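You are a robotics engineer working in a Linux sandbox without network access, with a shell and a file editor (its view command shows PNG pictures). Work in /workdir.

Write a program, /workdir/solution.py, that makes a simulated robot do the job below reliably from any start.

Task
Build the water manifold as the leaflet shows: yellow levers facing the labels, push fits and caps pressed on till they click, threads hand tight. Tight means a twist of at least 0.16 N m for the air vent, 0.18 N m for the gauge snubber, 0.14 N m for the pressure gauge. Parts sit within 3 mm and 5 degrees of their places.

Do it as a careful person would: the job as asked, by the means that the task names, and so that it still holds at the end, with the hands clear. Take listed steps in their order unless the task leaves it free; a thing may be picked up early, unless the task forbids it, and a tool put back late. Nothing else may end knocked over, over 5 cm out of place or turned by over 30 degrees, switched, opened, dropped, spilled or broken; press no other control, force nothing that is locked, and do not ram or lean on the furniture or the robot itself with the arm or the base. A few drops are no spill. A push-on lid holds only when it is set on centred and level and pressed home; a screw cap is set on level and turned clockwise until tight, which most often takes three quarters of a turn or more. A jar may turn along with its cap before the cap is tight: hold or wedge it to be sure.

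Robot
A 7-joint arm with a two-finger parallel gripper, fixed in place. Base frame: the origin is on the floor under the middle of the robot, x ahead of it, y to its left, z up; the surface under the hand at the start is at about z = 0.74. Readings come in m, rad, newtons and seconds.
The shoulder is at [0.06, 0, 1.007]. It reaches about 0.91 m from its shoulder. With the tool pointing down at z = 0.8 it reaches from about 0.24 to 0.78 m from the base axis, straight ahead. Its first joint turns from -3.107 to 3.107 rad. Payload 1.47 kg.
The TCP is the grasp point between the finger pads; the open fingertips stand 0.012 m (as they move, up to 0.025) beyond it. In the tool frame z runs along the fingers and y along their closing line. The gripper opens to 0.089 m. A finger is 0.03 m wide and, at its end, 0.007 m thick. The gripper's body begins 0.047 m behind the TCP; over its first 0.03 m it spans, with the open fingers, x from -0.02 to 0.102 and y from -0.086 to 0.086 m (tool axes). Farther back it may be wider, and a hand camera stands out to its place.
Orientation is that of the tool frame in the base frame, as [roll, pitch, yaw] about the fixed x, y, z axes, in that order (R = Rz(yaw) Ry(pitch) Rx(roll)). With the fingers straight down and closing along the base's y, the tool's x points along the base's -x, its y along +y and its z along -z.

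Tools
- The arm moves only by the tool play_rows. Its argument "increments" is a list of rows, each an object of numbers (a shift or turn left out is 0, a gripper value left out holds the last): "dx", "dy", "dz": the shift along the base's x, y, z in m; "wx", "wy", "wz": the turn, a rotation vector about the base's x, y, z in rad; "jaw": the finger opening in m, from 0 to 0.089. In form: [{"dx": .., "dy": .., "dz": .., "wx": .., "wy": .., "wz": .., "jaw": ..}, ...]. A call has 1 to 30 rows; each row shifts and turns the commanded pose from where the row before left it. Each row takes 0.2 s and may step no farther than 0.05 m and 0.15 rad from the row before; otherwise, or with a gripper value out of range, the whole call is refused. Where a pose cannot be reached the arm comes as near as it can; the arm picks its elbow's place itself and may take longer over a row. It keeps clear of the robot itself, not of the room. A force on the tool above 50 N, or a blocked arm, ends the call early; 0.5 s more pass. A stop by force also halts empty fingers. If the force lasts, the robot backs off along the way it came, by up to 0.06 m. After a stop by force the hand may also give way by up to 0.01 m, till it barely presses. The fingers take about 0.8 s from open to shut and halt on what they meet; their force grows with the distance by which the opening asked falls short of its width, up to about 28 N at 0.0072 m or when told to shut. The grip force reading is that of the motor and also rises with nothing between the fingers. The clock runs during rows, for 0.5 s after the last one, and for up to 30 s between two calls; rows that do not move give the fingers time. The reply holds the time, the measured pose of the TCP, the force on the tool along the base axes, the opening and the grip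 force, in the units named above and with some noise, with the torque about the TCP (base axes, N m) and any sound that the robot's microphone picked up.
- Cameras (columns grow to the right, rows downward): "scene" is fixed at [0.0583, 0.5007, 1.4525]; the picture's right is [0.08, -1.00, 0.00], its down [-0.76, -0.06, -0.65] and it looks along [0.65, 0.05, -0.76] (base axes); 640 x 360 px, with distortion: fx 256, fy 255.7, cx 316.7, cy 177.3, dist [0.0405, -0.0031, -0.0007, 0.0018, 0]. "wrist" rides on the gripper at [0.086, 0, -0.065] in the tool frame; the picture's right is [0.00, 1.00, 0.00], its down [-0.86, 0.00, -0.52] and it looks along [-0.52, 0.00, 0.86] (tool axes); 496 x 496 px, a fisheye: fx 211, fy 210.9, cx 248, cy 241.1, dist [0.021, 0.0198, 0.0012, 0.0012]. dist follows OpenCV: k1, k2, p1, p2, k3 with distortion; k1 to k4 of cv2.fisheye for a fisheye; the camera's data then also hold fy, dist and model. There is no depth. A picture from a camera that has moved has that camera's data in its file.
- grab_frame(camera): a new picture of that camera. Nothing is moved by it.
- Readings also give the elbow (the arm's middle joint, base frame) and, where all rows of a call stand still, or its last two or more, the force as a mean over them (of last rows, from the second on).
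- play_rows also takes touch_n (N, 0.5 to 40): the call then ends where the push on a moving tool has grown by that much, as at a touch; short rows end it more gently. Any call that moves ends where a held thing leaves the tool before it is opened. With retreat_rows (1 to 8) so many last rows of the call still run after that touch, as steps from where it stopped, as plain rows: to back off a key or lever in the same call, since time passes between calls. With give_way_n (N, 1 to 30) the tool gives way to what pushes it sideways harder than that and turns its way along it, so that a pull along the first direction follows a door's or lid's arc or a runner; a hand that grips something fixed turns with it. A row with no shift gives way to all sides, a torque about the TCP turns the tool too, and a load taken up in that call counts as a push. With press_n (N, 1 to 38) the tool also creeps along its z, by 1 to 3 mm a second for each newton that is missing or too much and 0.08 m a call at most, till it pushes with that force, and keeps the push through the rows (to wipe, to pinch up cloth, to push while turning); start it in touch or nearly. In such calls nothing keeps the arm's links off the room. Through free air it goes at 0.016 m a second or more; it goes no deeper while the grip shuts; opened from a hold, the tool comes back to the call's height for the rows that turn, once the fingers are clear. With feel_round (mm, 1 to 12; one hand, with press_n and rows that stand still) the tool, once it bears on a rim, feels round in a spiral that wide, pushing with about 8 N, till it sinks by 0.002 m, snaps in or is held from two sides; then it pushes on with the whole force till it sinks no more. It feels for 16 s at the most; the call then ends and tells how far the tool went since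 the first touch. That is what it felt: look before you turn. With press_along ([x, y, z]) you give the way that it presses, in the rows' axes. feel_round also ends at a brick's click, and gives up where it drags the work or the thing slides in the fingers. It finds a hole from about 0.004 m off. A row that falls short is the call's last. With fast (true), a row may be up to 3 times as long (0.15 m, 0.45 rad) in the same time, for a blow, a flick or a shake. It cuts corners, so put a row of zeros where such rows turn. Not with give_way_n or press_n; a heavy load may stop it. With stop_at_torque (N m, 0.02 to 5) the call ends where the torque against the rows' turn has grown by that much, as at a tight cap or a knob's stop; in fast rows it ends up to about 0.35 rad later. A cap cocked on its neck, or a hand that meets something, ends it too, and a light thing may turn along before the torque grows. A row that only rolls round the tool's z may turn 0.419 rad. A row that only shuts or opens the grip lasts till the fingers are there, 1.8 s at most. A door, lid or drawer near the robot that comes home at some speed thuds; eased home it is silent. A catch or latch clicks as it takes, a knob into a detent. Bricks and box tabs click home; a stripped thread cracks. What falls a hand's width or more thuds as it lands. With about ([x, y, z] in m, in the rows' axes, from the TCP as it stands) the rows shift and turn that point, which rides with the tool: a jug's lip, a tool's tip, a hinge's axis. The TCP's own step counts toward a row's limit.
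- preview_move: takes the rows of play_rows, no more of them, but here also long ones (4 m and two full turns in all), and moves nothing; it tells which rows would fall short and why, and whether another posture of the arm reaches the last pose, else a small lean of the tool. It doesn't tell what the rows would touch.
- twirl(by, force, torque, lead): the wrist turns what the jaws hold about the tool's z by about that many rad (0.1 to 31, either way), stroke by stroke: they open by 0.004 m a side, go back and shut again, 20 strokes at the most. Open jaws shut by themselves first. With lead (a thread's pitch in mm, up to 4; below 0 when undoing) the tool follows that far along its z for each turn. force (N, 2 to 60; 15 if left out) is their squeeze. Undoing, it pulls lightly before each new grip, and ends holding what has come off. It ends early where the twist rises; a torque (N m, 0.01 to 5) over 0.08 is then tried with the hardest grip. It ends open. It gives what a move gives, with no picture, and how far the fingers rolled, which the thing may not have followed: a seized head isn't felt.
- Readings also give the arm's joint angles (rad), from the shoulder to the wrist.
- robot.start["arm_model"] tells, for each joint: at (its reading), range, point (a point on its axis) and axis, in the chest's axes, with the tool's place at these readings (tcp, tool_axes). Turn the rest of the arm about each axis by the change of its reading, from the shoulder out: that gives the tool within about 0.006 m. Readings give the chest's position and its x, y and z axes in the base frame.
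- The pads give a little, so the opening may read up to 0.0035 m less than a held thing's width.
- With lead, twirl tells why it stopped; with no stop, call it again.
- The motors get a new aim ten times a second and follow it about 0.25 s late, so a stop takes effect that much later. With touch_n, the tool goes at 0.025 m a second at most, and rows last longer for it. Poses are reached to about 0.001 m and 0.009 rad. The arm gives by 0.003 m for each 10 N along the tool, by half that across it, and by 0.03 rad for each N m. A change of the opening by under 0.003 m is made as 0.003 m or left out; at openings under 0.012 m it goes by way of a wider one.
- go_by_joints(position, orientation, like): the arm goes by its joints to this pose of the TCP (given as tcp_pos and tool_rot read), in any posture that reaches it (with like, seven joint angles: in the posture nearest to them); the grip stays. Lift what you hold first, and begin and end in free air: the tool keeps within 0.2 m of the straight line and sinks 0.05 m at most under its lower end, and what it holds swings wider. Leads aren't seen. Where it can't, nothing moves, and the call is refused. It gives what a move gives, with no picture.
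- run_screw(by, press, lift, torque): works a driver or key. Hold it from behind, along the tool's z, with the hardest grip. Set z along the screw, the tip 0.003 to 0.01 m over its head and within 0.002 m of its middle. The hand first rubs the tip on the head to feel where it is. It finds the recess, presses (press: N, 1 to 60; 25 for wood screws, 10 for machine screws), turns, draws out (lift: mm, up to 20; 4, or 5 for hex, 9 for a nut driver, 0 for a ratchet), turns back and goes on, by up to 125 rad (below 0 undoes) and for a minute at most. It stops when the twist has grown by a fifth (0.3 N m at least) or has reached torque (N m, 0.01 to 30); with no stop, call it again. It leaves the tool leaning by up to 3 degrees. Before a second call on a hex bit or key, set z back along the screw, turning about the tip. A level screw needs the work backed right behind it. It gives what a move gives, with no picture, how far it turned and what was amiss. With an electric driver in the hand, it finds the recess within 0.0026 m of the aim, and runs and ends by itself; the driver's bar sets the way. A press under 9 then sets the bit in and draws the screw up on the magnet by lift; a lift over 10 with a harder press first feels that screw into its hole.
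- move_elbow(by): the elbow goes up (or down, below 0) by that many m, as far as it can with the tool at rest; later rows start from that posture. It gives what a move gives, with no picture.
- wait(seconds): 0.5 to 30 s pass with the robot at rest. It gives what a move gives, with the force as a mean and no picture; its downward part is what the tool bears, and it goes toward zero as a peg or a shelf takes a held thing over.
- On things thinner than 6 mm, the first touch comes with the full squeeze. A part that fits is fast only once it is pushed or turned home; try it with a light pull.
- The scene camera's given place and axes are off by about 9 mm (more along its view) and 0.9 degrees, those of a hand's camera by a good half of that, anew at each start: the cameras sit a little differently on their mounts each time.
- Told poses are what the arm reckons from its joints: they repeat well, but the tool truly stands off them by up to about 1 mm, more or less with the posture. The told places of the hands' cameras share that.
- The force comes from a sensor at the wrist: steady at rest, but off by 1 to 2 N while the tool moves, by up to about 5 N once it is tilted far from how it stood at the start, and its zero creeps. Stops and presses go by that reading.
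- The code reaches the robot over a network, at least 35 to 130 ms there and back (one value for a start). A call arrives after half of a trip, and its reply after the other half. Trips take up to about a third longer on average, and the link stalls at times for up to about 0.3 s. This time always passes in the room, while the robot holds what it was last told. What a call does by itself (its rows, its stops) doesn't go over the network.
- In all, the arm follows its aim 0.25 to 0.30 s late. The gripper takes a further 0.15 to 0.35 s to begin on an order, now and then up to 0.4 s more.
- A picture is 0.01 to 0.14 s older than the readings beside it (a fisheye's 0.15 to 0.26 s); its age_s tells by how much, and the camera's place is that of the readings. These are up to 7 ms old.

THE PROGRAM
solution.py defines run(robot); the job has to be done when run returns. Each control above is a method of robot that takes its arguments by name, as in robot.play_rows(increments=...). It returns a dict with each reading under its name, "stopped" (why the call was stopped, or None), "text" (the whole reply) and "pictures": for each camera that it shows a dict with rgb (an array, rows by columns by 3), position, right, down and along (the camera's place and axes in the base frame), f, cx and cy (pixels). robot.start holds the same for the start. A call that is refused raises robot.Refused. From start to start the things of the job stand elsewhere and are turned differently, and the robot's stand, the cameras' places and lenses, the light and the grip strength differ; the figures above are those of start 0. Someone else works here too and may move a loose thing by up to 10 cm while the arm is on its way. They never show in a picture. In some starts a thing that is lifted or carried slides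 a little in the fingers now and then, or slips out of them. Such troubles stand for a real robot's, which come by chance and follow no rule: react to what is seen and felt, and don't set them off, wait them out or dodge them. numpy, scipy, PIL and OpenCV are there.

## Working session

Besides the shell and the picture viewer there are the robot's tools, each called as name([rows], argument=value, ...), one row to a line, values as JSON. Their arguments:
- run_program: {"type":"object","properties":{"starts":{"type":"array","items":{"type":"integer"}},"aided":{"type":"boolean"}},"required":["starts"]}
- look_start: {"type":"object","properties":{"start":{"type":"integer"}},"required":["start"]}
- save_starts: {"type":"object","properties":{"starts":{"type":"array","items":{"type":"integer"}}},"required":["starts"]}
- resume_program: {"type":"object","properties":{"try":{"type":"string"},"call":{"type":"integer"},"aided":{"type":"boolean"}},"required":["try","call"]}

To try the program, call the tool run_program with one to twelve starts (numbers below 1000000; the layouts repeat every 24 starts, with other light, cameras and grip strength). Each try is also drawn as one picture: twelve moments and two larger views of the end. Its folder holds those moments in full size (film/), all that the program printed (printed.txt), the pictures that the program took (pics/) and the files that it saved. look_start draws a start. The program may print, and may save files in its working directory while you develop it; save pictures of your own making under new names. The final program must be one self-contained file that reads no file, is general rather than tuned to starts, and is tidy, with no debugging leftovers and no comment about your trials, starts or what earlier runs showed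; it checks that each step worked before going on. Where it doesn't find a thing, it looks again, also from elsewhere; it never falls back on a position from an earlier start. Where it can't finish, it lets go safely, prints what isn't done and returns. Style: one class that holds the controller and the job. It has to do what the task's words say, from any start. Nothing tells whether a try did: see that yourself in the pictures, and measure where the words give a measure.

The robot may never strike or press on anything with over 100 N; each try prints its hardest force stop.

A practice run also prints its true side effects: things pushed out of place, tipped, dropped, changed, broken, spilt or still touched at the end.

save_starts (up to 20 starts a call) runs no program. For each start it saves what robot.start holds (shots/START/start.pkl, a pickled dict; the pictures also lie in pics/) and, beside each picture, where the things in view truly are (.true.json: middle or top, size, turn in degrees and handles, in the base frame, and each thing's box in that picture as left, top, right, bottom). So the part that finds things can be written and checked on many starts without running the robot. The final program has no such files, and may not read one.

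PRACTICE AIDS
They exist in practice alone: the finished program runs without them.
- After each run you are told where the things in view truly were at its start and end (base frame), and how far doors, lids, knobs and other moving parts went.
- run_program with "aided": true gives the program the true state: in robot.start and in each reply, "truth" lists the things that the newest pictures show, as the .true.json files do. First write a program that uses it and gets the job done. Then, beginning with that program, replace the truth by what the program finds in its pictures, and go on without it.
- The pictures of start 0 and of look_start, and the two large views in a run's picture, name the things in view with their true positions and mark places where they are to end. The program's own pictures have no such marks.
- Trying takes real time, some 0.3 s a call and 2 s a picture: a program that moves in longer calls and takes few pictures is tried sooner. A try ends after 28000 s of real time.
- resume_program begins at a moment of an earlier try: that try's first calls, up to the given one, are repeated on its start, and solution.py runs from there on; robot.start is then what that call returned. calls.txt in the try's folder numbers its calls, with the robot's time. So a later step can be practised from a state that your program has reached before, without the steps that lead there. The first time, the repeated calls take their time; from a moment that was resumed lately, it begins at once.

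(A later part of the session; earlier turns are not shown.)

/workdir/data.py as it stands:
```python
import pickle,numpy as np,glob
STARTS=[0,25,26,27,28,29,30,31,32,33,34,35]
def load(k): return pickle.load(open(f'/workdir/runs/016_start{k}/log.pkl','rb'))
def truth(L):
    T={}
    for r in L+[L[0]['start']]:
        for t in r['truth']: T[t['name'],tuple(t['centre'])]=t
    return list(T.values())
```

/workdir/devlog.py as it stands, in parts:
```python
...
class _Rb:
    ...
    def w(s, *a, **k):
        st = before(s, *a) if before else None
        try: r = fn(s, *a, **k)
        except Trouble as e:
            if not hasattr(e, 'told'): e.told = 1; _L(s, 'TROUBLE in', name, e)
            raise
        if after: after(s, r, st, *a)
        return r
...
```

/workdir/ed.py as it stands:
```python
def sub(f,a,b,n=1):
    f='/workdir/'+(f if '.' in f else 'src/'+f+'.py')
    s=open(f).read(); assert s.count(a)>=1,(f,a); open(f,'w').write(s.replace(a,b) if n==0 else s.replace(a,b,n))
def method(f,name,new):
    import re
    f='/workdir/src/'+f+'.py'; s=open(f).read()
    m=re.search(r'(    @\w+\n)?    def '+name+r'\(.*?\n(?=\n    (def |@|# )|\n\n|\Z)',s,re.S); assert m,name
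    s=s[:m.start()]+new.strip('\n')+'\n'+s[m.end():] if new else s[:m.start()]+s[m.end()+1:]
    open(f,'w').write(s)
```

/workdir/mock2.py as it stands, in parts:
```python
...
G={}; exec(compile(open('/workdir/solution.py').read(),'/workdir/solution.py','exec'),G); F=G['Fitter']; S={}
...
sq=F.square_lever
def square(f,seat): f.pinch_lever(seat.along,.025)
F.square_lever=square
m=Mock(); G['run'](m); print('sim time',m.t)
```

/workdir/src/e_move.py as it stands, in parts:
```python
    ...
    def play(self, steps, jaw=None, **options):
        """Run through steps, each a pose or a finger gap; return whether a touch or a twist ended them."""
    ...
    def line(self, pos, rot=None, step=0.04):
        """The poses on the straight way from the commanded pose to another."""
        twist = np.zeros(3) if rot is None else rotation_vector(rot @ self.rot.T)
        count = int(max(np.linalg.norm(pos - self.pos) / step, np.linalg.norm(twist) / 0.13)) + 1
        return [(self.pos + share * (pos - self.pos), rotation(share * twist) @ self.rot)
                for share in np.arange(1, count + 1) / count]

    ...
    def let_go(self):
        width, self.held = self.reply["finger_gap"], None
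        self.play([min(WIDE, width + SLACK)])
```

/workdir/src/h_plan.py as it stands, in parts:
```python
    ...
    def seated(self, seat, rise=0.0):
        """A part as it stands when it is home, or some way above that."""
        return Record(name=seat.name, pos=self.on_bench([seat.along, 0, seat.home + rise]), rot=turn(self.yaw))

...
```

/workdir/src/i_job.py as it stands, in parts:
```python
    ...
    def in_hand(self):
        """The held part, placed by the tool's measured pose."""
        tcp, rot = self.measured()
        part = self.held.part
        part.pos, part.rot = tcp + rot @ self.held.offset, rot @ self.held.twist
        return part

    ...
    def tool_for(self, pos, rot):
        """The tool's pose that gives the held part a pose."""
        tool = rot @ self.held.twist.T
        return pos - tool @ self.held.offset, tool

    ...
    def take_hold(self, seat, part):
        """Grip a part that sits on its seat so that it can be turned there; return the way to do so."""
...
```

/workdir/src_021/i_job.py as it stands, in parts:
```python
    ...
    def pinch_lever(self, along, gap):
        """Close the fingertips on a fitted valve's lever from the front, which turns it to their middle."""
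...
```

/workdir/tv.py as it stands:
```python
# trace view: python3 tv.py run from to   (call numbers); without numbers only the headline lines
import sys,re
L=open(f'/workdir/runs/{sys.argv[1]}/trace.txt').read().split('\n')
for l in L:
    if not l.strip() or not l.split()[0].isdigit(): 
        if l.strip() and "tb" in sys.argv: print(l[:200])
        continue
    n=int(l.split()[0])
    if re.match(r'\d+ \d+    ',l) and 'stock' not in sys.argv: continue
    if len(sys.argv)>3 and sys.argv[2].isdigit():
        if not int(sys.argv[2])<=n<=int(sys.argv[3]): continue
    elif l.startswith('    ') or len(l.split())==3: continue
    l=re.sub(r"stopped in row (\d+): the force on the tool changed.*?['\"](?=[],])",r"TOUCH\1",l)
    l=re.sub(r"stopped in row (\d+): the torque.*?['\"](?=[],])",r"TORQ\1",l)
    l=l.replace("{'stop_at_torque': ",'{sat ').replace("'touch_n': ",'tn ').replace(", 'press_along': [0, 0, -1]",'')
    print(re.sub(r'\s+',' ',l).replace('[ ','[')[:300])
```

```bash
cd /workdir; python3 - <<'E'
from ed import *
sub('mock2.py',"def square(f,seat): f.pinch_lever(seat.along,.025)","""def square(f,seat):
    v=f.seated(seat); v.rot=G['turn'](.15)@v.rot; S['w']=.027; w=f.take_hold(seat,v); print('  square',len(f.fitted),round(w.grip.lean*57.3),round(w.grip.height*1e3),round((w.heading-f.yaw)*57.3%360),round(w.cost,1)); f.play(f.line(*f.tool_for(f.in_hand().pos,f.seated(seat).rot))); f.let_go()""")
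E
(python3 mock2.py 27 | tail -22 | cut -c1-170) & (python3 mock2.py 31 | tail -22 | cut -c1-170); wait
```

```text
  unreachable 1 of 2 r [0.4] z [0.8] 0 None [0.06, 0.05, 0.0, 2.78, -0.22, -0.13, 0.15] 0.417
  unreachable 1 of 3 r [0.4] z [0.8] 0 gauge snubber [0.05, 0.05, 0.0, 2.78, -0.22, -0.13, 0.15] 0.417
  square 5 25 34 99 1.5
  square 6 25 43 99 3.3
  square 7 25 43 99 3.4
  square 8 25 43 99 3.5
  square 9 25 43 99 3.6
  unreachable 1 of 2 r [0.6] z [0.9] 10 None [1.02, 0.18, 0.0, 2.36, 0.73, -0.08, -0.66] 0.559
  square 10 38 34 99 7.7
  square 11 38 34 106 9.7
  square 12 38 34 106 9.8
  square 13 38 34 106 10.0
  square 14 38 43 106 9.3
  unreachable 1 of 2 r [0.3] z [0.8] 15 None [0.3, -0.12, 0.0, 3.0, 0.39, -0.18, -0.23] 0.35
  unreachable 1 of 3 r [0.3] z [0.8] 15 test cap [0.3, -0.12, 0.0, 3.0, 0.38, -0.18, -0.23] 0.35
  unreachable 1 of 2 r [0.4] z [0.8] 16 None [1.34, -0.01, 0.0, 2.87, 0.43, -0.16, -0.28] 0.388
  unreachable 1 of 3 r [0.4] z [0.8] 16 test cap [1.34, -0.01, 0.0, 2.87, 0.43, -0.16, -0.28] 0.388
  unreachable 1 of 2 r [0.5] z [0.8] 17 None [0.17, 0.16, 0.0, 2.59, -0.84, -0.05, 0.76] 0.455
  unreachable 2 of 3 r [0.5 0.5] z [0.8 0.8] 17 test cap [0.44, 0.19, 0.0, 2.62, 0.58, -0.13, -0.41] 0.455
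The manifold is built.
real 60 s
sim time 723.8960000000151
  square 5 25 34 99 1.4
  square 6 25 43 99 3.4
  square 7 25 43 99 3.5
  square 8 25 43 99 3.6
  square 9 25 43 99 3.8
  unreachable 1 of 2 r [0.6] z [0.9] 10 None [0.82, 0.17, 0.0, 2.44, 0.01, -0.12, -0.0] 0.554
  square 10 38 34 91 7.7
  square 11 38 34 106 9.8
  square 12 38 34 106 10.0
  square 13 38 34 106 10.1
  square 14 38 43 106 9.4
  unreachable 1 of 2 r [0.5] z [0.8] 17 None [0.24, 0.16, 0.0, 2.62, -0.2, -0.08, 0.18] 0.462
  unreachable 2 of 3 r [0.5 0.5] z [0.8 0.8] 17 test cap [0.34, 0.2, 0.0, 2.62, 0.27, -0.12, -0.19] 0.462
The manifold is built.
real 72 s
sim time 747.0480000000157
```

run_program(starts=[48,55,56,57,58,59], aided=true)

```text
start 48: the program ran to its end; ended at 1474 s after 876 calls; force stops 0; side effects: none; picture: runs/022_start48/film.png
truly, at the start (base frame, m): label bar middle [0.657, 0.283, 0.747], turned -45.0 degrees; push-fit valve middle [0.297, 0.456, 0.77], turned -46.0 degrees; red riser middle [0.374, 0.474, 0.799], turned -42.0 degrees; test cap middle [0.459, 0.269, 0.75], turned 43.0 degrees; push-fit valve middle [0.327, 0.422, 0.77], turned -53.0 degrees; red riser middle [0.445, 0.41, 0.799], turned -42.0 degrees; test cap middle [0.488, 0.21, 0.75], turned 125.0 degrees; push-fit valve middle [0.377, 0.354, 0.77], turned 97.0 degrees; blue riser middle [0.338, 0.507, 0.799], turned -42.0 degrees; test cap middle [0.545, 0.122, 0.75], turned -48.0 degrees; push-fit valve middle [0.254, 0.413, 0.77], turned 166.0 degrees; blue riser middle [0.48, 0.378, 0.799], turned -42.0 degrees; test cap middle [0.518, 0.256, 0.75], turned 143.0 degrees; push-fit valve middle [0.379, 0.569, 0.77], turned -97.0 degrees; blue riser middle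 [0.409, 0.442, 0.799], turned -42.0 degrees; test cap middle [0.598, 0.249, 0.75], turned -119.0 degrees
truly, at the end (base frame, m): label bar middle [0.618, 0.359, 0.747], turned -44.0 degrees; push-fit valve middle [0.654, 0.407, 0.828], turned -45.0 degrees; red riser middle [0.551, 0.517, 0.889], turned -118.0 degrees; test cap middle [0.459, 0.269, 0.75], turned 43.0 degrees; push-fit valve middle [0.619, 0.442, 0.828], turned -46.0 degrees; red riser middle [0.587, 0.481, 0.889], turned 40.0 degrees; test cap middle [0.488, 0.21, 0.75], turned 125.0 degrees; push-fit valve middle [0.548, 0.513, 0.828], turned -46.0 degrees; blue riser middle [0.658, 0.41, 0.889], turned -42.0 degrees; test cap middle [0.545, 0.122, 0.75], turned -48.0 degrees; push-fit valve middle [0.69, 0.372, 0.828], turned -45.0 degrees; blue riser middle [0.693, 0.375, 0.889], turned -15.0 degrees; test cap middle [0.518, 0.256, 0.75], turned 143.0 degrees; push-fit valve middle [0.583, 0.478, 0.828], turned -45.0 degrees; blue riser middle [0.622, 0.446, 0.889], turned -35.0 degrees; test cap middle [0.598, 0.249, 0.75], turned -119.0 degrees
Trouble with the label bar: the hand met something on its way to the label bar.
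Trouble with the label bar: there is no label bar within grasp.
Trouble with the label bar: there is no label bar within grasp.
Trouble with the label bar: there is no label bar within grasp.
Trouble with the label bar: there is no label bar within grasp.
Stopped: the label bar couldn't be fitted. Not done: label bar, test cap, test cap, test cap, test cap, test cap.
real 1159 s

start 55: the program ran to its end; ended at 1796 s after 1068 calls; force stops 0; side effects: none; picture: runs/022_start55/film.png
truly, at the start (base frame, m): label bar middle [0.571, 0.179, 0.747], turned -39.0 degrees; push-fit valve middle [0.313, 0.136, 0.77], turned -124.0 degrees; red riser middle [0.286, 0.367, 0.799], turned -46.0 degrees; test cap middle [0.344, 0.186, 0.75], turned 32.0 degrees; push-fit valve middle [0.446, 0.305, 0.77], turned 111.0 degrees; red riser middle [0.353, 0.299, 0.799], turned -46.0 degrees; test cap middle [0.375, 0.113, 0.75], turned -16.0 degrees; push-fit valve middle [0.477, 0.518, 0.77], turned 41.0 degrees; blue riser middle [0.252, 0.402, 0.799], turned -46.0 degrees; test cap middle [0.42, 0.362, 0.75], turned -178.0 degrees; push-fit valve middle [0.265, 0.304, 0.77], turned -118.0 degrees; blue riser middle [0.386, 0.265, 0.799], turned -46.0 degrees; test cap middle [0.447, 0.108, 0.75], turned -126.0 degrees; push-fit valve middle [0.459, 0.016, 0.77], turned 78.0 degrees; blue riser middle [0.319, 0.333, 0.799], turned -46.0 degrees; test cap middle [0.438, 0.164, 0.75], turned 155.0 degrees
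truly, at the end (base frame, m): label bar middle [0.515, 0.339, 0.865], turned -44.0 degrees; push-fit valve middle [0.442, 0.407, 0.828], turned -46.0 degrees; red riser middle [0.446, 0.41, 0.889], turned -113.0 degrees; test cap middle [0.344, 0.186, 0.75], turned 32.0 degrees; push-fit valve middle [0.477, 0.372, 0.828], turned -46.0 degrees; red riser middle [0.481, 0.375, 0.889], turned -98.0 degrees; test cap middle [0.375, 0.113, 0.75], turned -16.0 degrees; push-fit valve middle [0.548, 0.301, 0.828], turned -46.0 degrees; blue riser middle [0.587, 0.269, 0.889], turned -52.0 degrees; test cap middle [0.51, 0.13, 0.75], turned 152.0 degrees; push-fit valve middle [0.513, 0.336, 0.828], turned -45.0 degrees; blue riser middle [0.552, 0.304, 0.889], turned -23.0 degrees; test cap middle [0.447, 0.108, 0.75], turned -126.0 degrees; push-fit valve middle [0.584, 0.265, 0.828], turned -44.0 degrees; blue riser middle [0.517, 0.34, 0.889], turned -38.0 degrees; test cap middle [0.438, 0.164, 0.75], turned 155.0 degrees
Trouble with the label bar: the label bar isn't to be seen on its seat.
Trouble with the label bar: there is no label bar within grasp.
Trouble with the label bar: there is no label bar within grasp.
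Trouble with the label bar: there is no label bar within grasp.
Trouble with the label bar: there is no label bar within grasp.
Stopped: the label bar couldn't be fitted. Not done: label bar, test cap, test cap, test cap, test cap, test cap.
real 1416 s

start 56: the program ran to its end; ended at 1722 s after 1068 calls; force stops 0; side effects: none; picture: runs/022_start56/film.png
truly, at the start (base frame, m): label bar middle [0.596, 0.204, 0.747], turned -37.0 degrees; push-fit valve middle [0.272, 0.25, 0.77], turned -134.0 degrees; red riser middle [0.309, 0.412, 0.799], turned -45.0 degrees; test cap middle [0.45, 0.179, 0.75], turned 72.0 degrees; push-fit valve middle [0.354, 0.565, 0.77], turned -17.0 degrees; red riser middle [0.377, 0.345, 0.799], turned -45.0 degrees; test cap middle [0.408, 0.225, 0.75], turned 0.0 degrees; push-fit valve middle [0.28, 0.333, 0.77], turned -4.0 degrees; blue riser middle [0.275, 0.446, 0.799], turned -45.0 degrees; test cap middle [0.465, 0.119, 0.75], turned 45.0 degrees; push-fit valve middle [0.337, 0.296, 0.77], turned 124.0 degrees; blue riser middle [0.411, 0.311, 0.799], turned -45.0 degrees; test cap middle [0.5, 0.055, 0.75], turned 42.0 degrees; push-fit valve middle [0.441, 0.551, 0.77], turned -90.0 degrees; blue riser middle [0.343, 0.378, 0.799], turned -45.0 degrees; test cap middle [0.548, 0.023, 0.75], turned 61.0 degrees
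truly, at the end (base frame, m): label bar middle [0.552, 0.376, 0.865], turned -45.0 degrees; push-fit valve middle [0.548, 0.372, 0.828], turned -45.0 degrees; red riser middle [0.481, 0.446, 0.889], turned -120.0 degrees; test cap middle [0.45, 0.179, 0.75], turned 72.0 degrees; push-fit valve middle [0.478, 0.442, 0.828], turned -44.0 degrees; red riser middle [0.517, 0.411, 0.889], turned -105.0 degrees; test cap middle [0.408, 0.225, 0.75], turned 0.0 degrees; push-fit valve middle [0.513, 0.407, 0.828], turned -45.0 degrees; blue riser middle [0.587, 0.339, 0.889], turned -52.0 degrees; test cap middle [0.465, 0.119, 0.75], turned 45.0 degrees; push-fit valve middle [0.584, 0.336, 0.828], turned -45.0 degrees; blue riser middle [0.622, 0.304, 0.889], turned -30.0 degrees; test cap middle [0.5, 0.055, 0.75], turned 42.0 degrees; push-fit valve middle [0.619, 0.301, 0.828], turned -43.0 degrees; blue riser middle [0.552, 0.375, 0.889], turned -37.0 degrees; test cap middle [0.548, 0.023, 0.75], turned 61.0 degrees
Trouble with the label bar: the label bar isn't to be seen on its seat.
Trouble with the label bar: there is no label bar within grasp.
Trouble with the label bar: there is no label bar within grasp.
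Trouble with the label bar: there is no label bar within grasp.
Trouble with the label bar: there is no label bar within grasp.
Stopped: the label bar couldn't be fitted. Not done: label bar, test cap, test cap, test cap, test cap, test cap.
real 1364 s

start 57: the program ran to its end; ended at 1694 s after 1010 calls; force stops 0; side effects: none; picture: runs/022_start57/film.png
truly, at the start (base frame, m): label bar middle [0.569, 0.149, 0.747], turned -43.0 degrees; push-fit valve middle [0.146, 0.344, 0.77], turned 18.0 degrees; red riser middle [0.294, 0.353, 0.799], turned -50.0 degrees; test cap middle [0.433, 0.112, 0.75], turned 47.0 degrees; push-fit valve middle [0.262, 0.258, 0.77], turned -42.0 degrees; red riser middle [0.356, 0.279, 0.799], turned -50.0 degrees; test cap middle [0.506, 0.136, 0.75], turned 138.0 degrees; push-fit valve middle [0.366, 0.379, 0.77], turned 111.0 degrees; blue riser middle [0.263, 0.39, 0.799], turned -50.0 degrees; test cap middle [0.193, 0.318, 0.75], turned 48.0 degrees; push-fit valve middle [0.432, 0.174, 0.77], turned 45.0 degrees; blue riser middle [0.387, 0.242, 0.799], turned -50.0 degrees; test cap middle [0.492, 0.087, 0.75], turned 161.0 degrees; push-fit valve middle [0.353, 0.163, 0.77], turned 23.0 degrees; blue riser middle [0.325, 0.316, 0.799], turned -50.0 degrees; test cap middle [0.392, 0.061, 0.75], turned -76.0 degrees
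truly, at the end (base frame, m): label bar middle [0.516, 0.34, 0.865], turned -44.0 degrees; push-fit valve middle [0.442, 0.407, 0.828], turned -46.0 degrees; red riser middle [0.446, 0.41, 0.889], turned -118.0 degrees; test cap middle [0.433, 0.112, 0.75], turned 47.0 degrees; push-fit valve middle [0.548, 0.301, 0.828], turned -45.0 degrees; red riser middle [0.481, 0.375, 0.889], turned -103.0 degrees; test cap middle [0.506, 0.136, 0.75], turned 138.0 degrees; push-fit valve middle [0.583, 0.266, 0.828], turned -47.0 degrees; blue riser middle [0.552, 0.304, 0.889], turned -50.0 degrees; test cap middle [0.193, 0.318, 0.75], turned 48.0 degrees; push-fit valve middle [0.513, 0.336, 0.828], turned -44.0 degrees; blue riser middle [0.517, 0.34, 0.889], turned -28.0 degrees; test cap middle [0.492, 0.087, 0.75], turned 161.0 degrees; push-fit valve middle [0.478, 0.372, 0.828], turned -45.0 degrees; blue riser middle [0.587, 0.269, 0.889], turned -43.0 degrees; test cap middle [0.392, 0.061, 0.75], turned -76.0 degrees
Trouble with the label bar: the label bar isn't to be seen on its seat.
Trouble with the label bar: there is no label bar within grasp.
Trouble with the label bar: there is no label bar within grasp.
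Trouble with the label bar: there is no label bar within grasp.
Trouble with the label bar: there is no label bar within grasp.
Stopped: the label bar couldn't be fitted. Not done: label bar, test cap, test cap, test cap, test cap, test cap.
real 1341 s

start 58: the program ran to its end; ended at 1879 s after 1123 calls; force stops 0; side effects: none; picture: runs/022_start58/film.png
truly, at the start (base frame, m): label bar middle [0.617, 0.195, 0.747], turned -45.0 degrees; push-fit valve middle [0.209, 0.35, 0.77], turned 8.0 degrees; red riser middle [0.312, 0.404, 0.799], turned -51.0 degrees; test cap middle [0.54, 0.181, 0.75], turned -66.0 degrees; push-fit valve middle [0.49, 0.205, 0.77], turned -148.0 degrees; red riser middle [0.372, 0.33, 0.799], turned -51.0 degrees; test cap middle [0.493, 0.105, 0.75], turned -110.0 degrees; push-fit valve middle [0.41, 0.191, 0.77], turned -85.0 degrees; blue riser middle [0.281, 0.442, 0.799], turned -51.0 degrees; test cap middle [0.454, 0.357, 0.75], turned 36.0 degrees; push-fit valve middle [0.457, 0.258, 0.77], turned -69.0 degrees; blue riser middle [0.402, 0.292, 0.799], turned -51.0 degrees; test cap middle [0.556, 0.089, 0.75], turned 53.0 degrees; push-fit valve middle [0.365, 0.239, 0.77], turned 92.0 degrees; blue riser middle [0.342, 0.367, 0.799], turned -51.0 degrees; test cap middle [0.506, 0.047, 0.75], turned -36.0 degrees
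truly, at the end (base frame, m): label bar middle [0.551, 0.376, 0.865], turned -44.0 degrees; push-fit valve middle [0.513, 0.407, 0.828], turned -45.0 degrees; red riser middle [0.481, 0.445, 0.889], turned -118.0 degrees; test cap middle [0.54, 0.181, 0.75], turned -66.0 degrees; push-fit valve middle [0.548, 0.371, 0.828], turned -43.0 degrees; red riser middle [0.517, 0.41, 0.889], turned -103.0 degrees; test cap middle [0.493, 0.105, 0.75], turned -110.0 degrees; push-fit valve middle [0.477, 0.442, 0.828], turned -45.0 degrees; blue riser middle [0.622, 0.304, 0.889], turned -50.0 degrees; test cap middle [0.454, 0.357, 0.75], turned 36.0 degrees; push-fit valve middle [0.584, 0.336, 0.828], turned -45.0 degrees; blue riser middle [0.587, 0.339, 0.889], turned -28.0 degrees; test cap middle [0.556, 0.089, 0.75], turned 53.0 degrees; push-fit valve middle [0.619, 0.301, 0.828], turned -45.0 degrees; blue riser middle [0.552, 0.375, 0.889], turned -40.0 degrees; test cap middle [0.506, 0.047, 0.75], turned -36.0 degrees
Trouble with the pressure gauge: the pressure gauge isn't where it was.
Trouble with the label bar: the label bar isn't to be seen on its seat.
Trouble with the label bar: there is no label bar within grasp.
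Trouble with the label bar: there is no label bar within grasp.
Trouble with the label bar: there is no label bar within grasp.
Trouble with the label bar: there is no label bar within grasp.
Stopped: the label bar couldn't be fitted. Not done: label bar, test cap, test cap, test cap, test cap, test cap.
real 1472 s

start 59: the program ran to its end; ended at 1718 s after 1031 calls; force stops 0; side effects: none; picture: runs/022_start59/film.png
truly, at the start (base frame, m): label bar middle [0.551, 0.318, 0.747], turned -45.0 degrees; push-fit valve middle [0.406, 0.706, 0.77], turned -84.0 degrees; red riser middle [0.293, 0.519, 0.799], turned -51.0 degrees; test cap middle [0.386, 0.315, 0.75], turned 134.0 degrees; push-fit valve middle [0.347, 0.243, 0.77], turned 136.0 degrees; red riser middle [0.353, 0.445, 0.799], turned -51.0 degrees; test cap middle [0.511, 0.236, 0.75], turned 19.0 degrees; push-fit valve middle [0.322, 0.63, 0.77], turned 19.0 degrees; blue riser middle [0.263, 0.557, 0.799], turned -51.0 degrees; test cap middle [0.31, 0.28, 0.75], turned 8.0 degrees; push-fit valve middle [0.207, 0.465, 0.77], turned 53.0 degrees; blue riser middle [0.383, 0.407, 0.799], turned -51.0 degrees; test cap middle [0.468, 0.301, 0.75], turned 100.0 degrees; push-fit valve middle [0.26, 0.427, 0.77], turned -49.0 degrees; blue riser middle [0.323, 0.482, 0.799], turned -51.0 degrees; test cap middle [0.426, 0.202, 0.75], turned -42.0 degrees
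truly, at the end (base frame, m): label bar middle [0.515, 0.479, 0.865], turned -45.0 degrees; push-fit valve middle [0.583, 0.407, 0.828], turned -46.0 degrees; red riser middle [0.445, 0.552, 0.889], turned -112.0 degrees; test cap middle [0.386, 0.315, 0.75], turned 134.0 degrees; push-fit valve middle [0.548, 0.442, 0.828], turned -46.0 degrees; red riser middle [0.481, 0.516, 0.889], turned -104.0 degrees; test cap middle [0.511, 0.236, 0.75], turned 19.0 degrees; push-fit valve middle [0.513, 0.478, 0.828], turned -45.0 degrees; blue riser middle [0.587, 0.41, 0.889], turned -59.0 degrees; test cap middle [0.31, 0.28, 0.75], turned 8.0 degrees; push-fit valve middle [0.477, 0.513, 0.828], turned -45.0 degrees; blue riser middle [0.516, 0.481, 0.889], turned -44.0 degrees; test cap middle [0.468, 0.301, 0.75], turned 100.0 degrees; push-fit valve middle [0.442, 0.548, 0.828], turned -45.0 degrees; blue riser middle [0.551, 0.446, 0.889], turned -51.0 degrees; test cap middle [0.426, 0.202, 0.75], turned -42.0 degrees
Trouble with the label bar: the label bar isn't to be seen on its seat.
Trouble with the label bar: there is no label bar within grasp.
Trouble with the label bar: there is no label bar within grasp.
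Trouble with the label bar: there is no label bar within grasp.
Trouble with the label bar: there is no label bar within grasp.
Stopped: the label bar couldn't be fitted. Not done: label bar, test cap, test cap, test cap, test cap, test cap.
real 1333 s
```

```bash
cd /workdir; python3 tv.py 022_start48 | grep -n "label bar" | head -12 | cut -c1-200; for k in 48 55 56 57 58 59; do echo == $k; python3 tv.py 022_start$k | grep -E "take_hold|straighten|INSPECT \('(valve|label)|TROUBLE" | sed -E "s/clicked.*\(([0-9]), (-?[0-9]+)\)\]/ true \1 \2/; s/INSPECT //; s/tilt 0.0//" | cut -c1-110 | head -30 | awk '{printf "%s | ", $0} END {print ""}' | cut -c1-1500; done
```

```text
105:648 1106 MOVE fit label bar [136.7 -90.5 0. ] yaw -0.1 tilt 0.0 > [-3. -0. 118.] lean 0 h 3 ahead 0 flat 1 head -90 cost 10.7
106:651 1112 LOCATE label bar 0.34 [-0.4 0.9 0. ]
107:653 1118 TROUBLE in pick the hand met something on its way to the label bar
108:661 1131 INSPECT ('label bar [-2.8 -0. 104.2] yaw 0.0 tilt 0.0', 'rise -13.8', '0.02') clicked True 
110:708 1203 TROUBLE in next_move there is no label bar within grasp
111:715 1218 INSPECT ('label bar [-2.7 -0. 104.3] yaw 0.0 tilt 0.0', 'rise -13.7', '0.02') clicked True 
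113:760 1286 TROUBLE in next_move there is no label bar within grasp
114:767 1302 INSPECT ('label bar [-2.9 0. 104.4] yaw 0.0 tilt 0.0', 'rise -13.6', '0.02') clicked True 
116:814 1374 TROUBLE in next_move there is no label bar within grasp
117:821 1389 INSPECT ('label bar [-2.6 -0. 103.8] yaw 0.0 tilt 0.0', 'rise -14.2', '0.02') clicked True 
119:868 1459 TROUBLE in next_move there is no label bar within grasp
120:868 1459 TROUBLE in fit the label bar couldn't be fitted
== 48
258 572 ('valve [-102.6 0. 57. ] yaw -0.6 ', 'rise -1.0', '0.19')  true 0 -1 | 261 575 ('valve [-102.6 0. 57.1] yaw -0.5 ', 'rise -0.9', '0.21')  true 0 -1 | 289 611 ('valve [-52.6 -0. 57.2] yaw -2.5 ', 'rise -0.8', '0.20')  true 1 -3 | 292 614 ('valve [-52.6 -0. 57.2] yaw -2.5 ', 'rise -0.8', '0.20')  true 1 -3 | 302 631 ('valve [-52.6 -0. 57.3] yaw 0.0 ', 'rise -0.7', '0.19')  true 1 0 | 330 667 ('valve [-2.8 -0. 57.3] yaw -6.7 ', 'rise -0.7', '0.20')  true 2 -7 | 333 670 ('valve [-2.8 -0. 57.2] yaw -6.7 ', 'rise -0.8', '0.20')  true 2 -7 | 343 685 ('valve [-2.7 -0. 57. ] yaw -0.1 ', 'rise -1.0', '0.18')  true 2 -1 | 373 722 ('valve [47.5 -0. 57.1] yaw 2.5 ', 'rise -0.9', '0.19')  true 3 2 | 376 725 ('valve [47.5 -0. 57. ] yaw 2.5 ', 'rise -1.0', '0.19')  true 3 2 | 386 739 ('valve [47.6 -0. 57.1] yaw -0.2 ', 'rise -0.9', '0.19')  true 3 0 | 427 808 ('valve [97.2 0. 57. ] yaw -1.8 ', 'rise -1.0', '0.19')  true 4 -2 | 430 811 ('valve [97.2 0. 57.1] yaw -1.8 ', 'rise -0.9', '0.19')  true 4 -2 | 478 875 ('valve [-102.5 -0. 56.9] yaw -0.8 ', 'rise -1.1', '0.03')  true 4 -2 | 515 927 ('valve [-52.7 0. 56.8] yaw -0.2 ', 'rise -1.2', '0.03')  true 4 -2 | 553 981 ('valve [-2.6 -0. 56.8] yaw -0.3 ', 'rise -1.2', '0.02')  true 4 -2 | 592 1033 ('valve [47.4 -0. 57.1] yaw -0.2 ', 'rise -0.9', '0.02')  true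 4 -2 | 638 1087 ('valve [97.4 0. 56.7] yaw -2.1 ', 'rise -1.3', '0.02')  true 4 -2 | 648 1106 ('valve [97.5 0. 56.7] yaw 0.4 ', 'rise -1.3', '0.02')  true 4 0 | 653 1118 TROUBLE in p
== 55
253 574 ('valve [-102.5 0. 58.6] yaw -1.0 ', 'rise 0.6', '0.18')  true 0 -1 | 256 577 ('valve [-102.5 -0. 58.5] yaw -1.0 ', 'rise 0.5', '0.20')  true 0 -1 | 281 618 ('valve [-52.5 -0. 57.6] yaw -0.5 ', 'rise -0.4', '0.18')  true 1 -1 | 284 621 ('valve [-52.5 0. 57.7] yaw -0.4 ', 'rise -0.3', '0.17')  true 1 -1 | 320 672 ('valve [-2.5 -0. 56.8] yaw -4.1 ', 'rise -1.2', '0.20')  true 2 -4 | 323 675 ('valve [-2.4 0. 56.9] yaw -4.1 ', 'rise -1.1', '0.18')  true 2 -4 | 333 690 ('valve [-2.3 -0. 57. ] yaw -0.0 ', 'rise -1.0', '0.18')  true 2 0 | 379 751 ('valve [47.1 -0. 57. ] yaw -0.7 ', 'rise -1.0', '0.19')  true 3 -1 | 382 754 ('valve [47.2 0. 57.1] yaw -0.3 ', 'rise -0.9', '0.19')  true 3 -1 | 414 795 ('valve [97.5 -0. 57.4] yaw 1.6 ', 'rise -0.6', '0.20')  true 4 1 | 417 798 ('valve [97.4 0. 57.3] yaw 1.6 ', 'rise -0.7', '0.19')  true 4 1 | 452 847 ('valve [-102.6 0. 56.9] yaw -1.3 ', 'rise -1.1', '0.03')  true 4 1 | 491 902 ('valve [-52.7 -0. 57.6] yaw -0.3 ', 'rise -0.4', '0.03')  true 4 1 | 526 947 ('valve [-2.5 0. 57.7] yaw -0.0 ', 'rise -0.3', '0.03')  true 4 1 | 567 996 ('valve [47.5 -0. 56.7] yaw -0.4 ', 'rise -1.3', '0.03')  true 4 1 | 602 1044 ('valve [97.4 0. 56.6] yaw 1.5 ', 'rise -1.4', '0.03')  true 4 1 | 656 1127 ('label bar [-2.8 0. 116.5] yaw 0.0 ', 'rise -1.5', '0.04') clicked False  | 656 1127 TROUBLE in finish the label bar isn't to be seen on its seat | 663 1136 ('label bar [-2.9 0. 116.5] yaw 0.0 ', 'rise -1.5', '0.04') clicked False  | 757 1281 TROUBLE in
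== 56
236 532 ('valve [-102.6 -0. 57.9] yaw 1.2 ', 'rise -0.1', '0.20')  true 0 1 | 239 535 ('valve [-102.5 -0. 57.9] yaw 1.1 ', 'rise -0.1', '0.19')  true 0 1 | 271 573 ('valve [-52.5 -0. 58.3] yaw -3.3 ', 'rise 0.3', '0.19')  true 1 -3 | 274 576 ('valve [-52.5 -0. 58.3] yaw -3.4 ', 'rise 0.3', '0.19')  true 1 -3 | 284 591 ('valve [-52.4 0. 57.5] yaw 0.1 ', 'rise -0.5', '0.20')  true 1 0 | 323 658 ('valve [-2.7 0. 57.7] yaw 2.4 ', 'rise -0.3', '0.19')  true 2 2 | 326 660 ('valve [-2.6 -0. 57.8] yaw 2.5 ', 'rise -0.2', '0.20')  true 2 2 | 337 675 ('valve [-2.4 0. 58. ] yaw 0.2 ', 'rise -0.0', '0.19')  true 2 0 | 372 725 ('valve [47.2 0. 57.5] yaw 7.1 ', 'rise -0.5', '0.18')  true 3 7 | 375 728 ('valve [47.2 -0. 57.6] yaw 7.1 ', 'rise -0.4', '0.19')  true 3 7 | 387 743 ('valve [47.4 -0. 57.7] yaw 0.5 ', 'rise -0.3', '0.19')  true 3 0 | 422 786 ('valve [97.5 -0. 57.6] yaw 1.7 ', 'rise -0.4', '0.18')  true 4 2 | 427 795 ('valve [97. 0. 57.5] yaw 1.9 ', 'rise -0.5', '0.18')  true 4 2 | 477 855 ('valve [-102.5 -0. 58. ] yaw 0.9 ', 'rise -0.0', '0.03')  true 4 2 | 525 914 ('valve [-52.6 -0. 58.1] yaw 0.4 ', 'rise 0.1', '0.03')  true 4 2 | 564 962 ('valve [-2.5 0. 57.9] yaw -0.0 ', 'rise -0.1', '0.03')  true 4 2 | 600 1010 ('valve [47.4 -0. 57.3] yaw 0.7 ', 'rise -0.7', '0.02')  true 4 2 | 640 1061 ('valve [97.4 0. 56.3] yaw 1.6 ', 'rise -1.7', '0.02')  true 4 2 | 660 1094 ('label bar [-2.5 0. 118.3] yaw 0.0 ', 'rise 0.3', '0.04') clicked False  | 660 1094 TROUBLE in finish the label bar 
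== 57
251 567 ('valve [-103.1 0. 58.5] yaw -1.0 ', 'rise 0.5', '0.20')  true 0 -1 | 254 570 ('valve [-103.2 0. 58.5] yaw -1.1 ', 'rise 0.5', '0.20')  true 0 -1 | 286 614 ('valve [-52.8 -0. 57.6] yaw -0.2 ', 'rise -0.4', '0.20')  true 1 0 | 289 617 ('valve [-52.8 -0. 57.6] yaw -0.1 ', 'rise -0.4', '0.21')  true 1 0 | 320 655 ('valve [-2.1 -0. 56.2] yaw 0.9 ', 'rise -1.8', '0.20')  true 2 1 | 325 664 ('valve [-2.6 0. 58.5] yaw 1.0 ', 'rise 0.5', '0.20')  true 2 1 | 355 699 ('valve [47.1 0. 57.6] yaw -0.1 ', 'rise -0.4', '0.20')  true 3 0 | 358 702 ('valve [47. 0. 57.6] yaw -0.1 ', 'rise -0.4', '0.21')  true 3 0 | 394 762 ('valve [97.1 0. 57.6] yaw -1.9 ', 'rise -0.4', '0.20')  true 4 -2 | 397 765 ('valve [97.1 -0. 57.6] yaw -1.9 ', 'rise -0.4', '0.20')  true 4 -2 | 433 814 ('valve [-102.9 0. 58.1] yaw -1.3 ', 'rise 0.1', '0.03')  true 4 -2 | 468 863 ('valve [-53.1 -0. 57.8] yaw -0.5 ', 'rise -0.2', '0.03')  true 4 -2 | 504 907 ('valve [-3.3 -0. 57.8] yaw 1.0 ', 'rise -0.2', '0.03')  true 4 -2 | 542 958 ('valve [46.5 -0. 57.2] yaw -0.1 ', 'rise -0.8', '0.03')  true 4 -2 | 579 1006 ('valve [97. -0. 56.8] yaw -1.8 ', 'rise -1.2', '0.03')  true 4 -2 | 599 1039 ('label bar [-3.9 0. 117.6] yaw 0.0 ', 'rise -0.4', '0.04') clicked False  | 599 1039 TROUBLE in finish the label bar isn't to be seen on its seat | 606 1048 ('label bar [-3.9 -0. 117.7] yaw 0.0 ', 'rise -0.3', '0.04') clicked False  | 700 1193 TROUBLE in next_move there is no label bar within grasp | 707 1210 ('label bar [-3.6 0. 
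== 58
106 246 TROUBLE in pick the pressure gauge isn't where it was | 301 667 ('valve [-103. 0. 58.] yaw 3.9 ', 'rise 0.0', '0.17')  true 0 3 | 304 670 ('valve [-103. -0. 58.] yaw 3.9 ', 'rise 0.0', '0.17')  true 0 3 | 314 684 ('valve [-102.6 0. 58.6] yaw 0.3 ', 'rise 0.6', '0.16')  true 0 0 | 348 727 ('valve [-52.6 0. 58.5] yaw 0.8 ', 'rise 0.5', '0.15')  true 1 0 | 351 730 ('valve [-52.6 0. 58.6] yaw 0.8 ', 'rise 0.6', '0.16')  true 1 0 | 377 766 ('valve [-2.7 0. 57.6] yaw 1.3 ', 'rise -0.4', '0.16')  true 2 2 | 380 769 ('valve [-2.7 -0. 57.6] yaw 1.3 ', 'rise -0.4', '0.15')  true 2 2 | 418 818 ('valve [47. 0. 58.1] yaw -3.0 ', 'rise 0.1', '0.14')  true 3 -3 | 421 821 ('valve [47. 0. 58.1] yaw -2.8 ', 'rise 0.1', '0.14')  true 3 -3 | 431 836 ('valve [47.8 0. 57.8] yaw -0.4 ', 'rise -0.2', '0.14')  true 3 0 | 465 881 ('valve [97.8 -0. 57.7] yaw 4.0 ', 'rise -0.3', '0.16')  true 4 4 | 468 884 ('valve [97.8 0. 57.8] yaw 4.0 ', 'rise -0.2', '0.15')  true 4 4 | 478 900 ('valve [97.8 0. 57.6] yaw -0.4 ', 'rise -0.4', '0.16')  true 4 0 | 524 960 ('valve [-102.6 -0. 57.7] yaw 0.4 ', 'rise -0.3', '0.03')  true 4 0 | 562 1012 ('valve [-52.6 0. 58.3] yaw 0.4 ', 'rise 0.3', '0.03')  true 4 0 | 608 1068 ('valve [-3. -0. 57.6] yaw 1.7 ', 'rise -0.4', '0.02')  true 4 0 | 651 1120 ('valve [47.2 -0. 56.8] yaw 0.1 ', 'rise -1.2', '0.02')  true 4 0 | 678 1157 ('valve [97.5 0. 57.1] yaw 0.0 ', 'rise -0.9', '0.02')  true 4 0 | 714 1218 ('label bar [-3.8 -0. 117.9] yaw 0.0 ', 'rise -0.1', '0.03') clic
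== 59
240 565 ('valve [-102.9 0. 56. ] yaw 0.1 ', 'rise -2.0', '0.16')  true 0 0 | 243 568 ('valve [-102.9 -0. 56. ] yaw 0.0 ', 'rise -2.0', '0.17')  true 0 0 | 275 611 ('valve [-52.5 -0. 56.6] yaw -0.1 ', 'rise -1.4', '0.16')  true 1 0 | 278 614 ('valve [-52.5 0. 56.6] yaw -0.1 ', 'rise -1.4', '0.16')  true 1 0 | 318 670 ('valve [-2.7 0. 56.6] yaw -0.2 ', 'rise -1.4', '0.17')  true 2 0 | 321 673 ('valve [-2.7 -0. 56.6] yaw -0.3 ', 'rise -1.4', '0.16')  true 2 0 | 349 716 ('valve [47.3 0. 56.9] yaw -6.0 ', 'rise -1.1', '0.17')  true 3 -6 | 352 719 ('valve [47.3 0. 56.8] yaw -6.0 ', 'rise -1.2', '0.16')  true 3 -6 | 363 736 ('valve [47.4 0. 57. ] yaw -0.4 ', 'rise -1.0', '0.16')  true 3 -1 | 396 778 ('valve [97.4 -0. 56.8] yaw -1.3 ', 'rise -1.2', '0.17')  true 4 -1 | 399 781 ('valve [97.4 -0. 56.7] yaw -1.3 ', 'rise -1.3', '0.18')  true 4 -1 | 448 843 ('valve [-102.6 -0. 55.8] yaw -0.7 ', 'rise -2.2', '0.03')  true 4 -1 | 485 894 ('valve [-52.4 0. 56.2] yaw -0.0 ', 'rise -1.8', '0.03')  true 4 -1 | 526 943 ('valve [-2.5 0. 56.4] yaw 0.2 ', 'rise -1.6', '0.02')  true 4 -1 | 569 1000 ('valve [47.4 0. 56.2] yaw -0.2 ', 'rise -1.8', '0.03')  true 4 -1 | 608 1052 ('valve [97.5 -0. 56.7] yaw -0.6 ', 'rise -1.3', '0.03')  true 4 -1 | 628 1086 ('label bar [-1.8 -0. 114.2] yaw 0.0 ', 'rise -3.8', '0.04') clicked False  | 628 1086 TROUBLE in finish the label bar isn't to be seen on its seat | 635 1096 ('label bar [-1.7 -0. 114.2] yaw 0.0 ', 'rise -3.8', '0.04') clicked False  | 727 1233 TROU
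```

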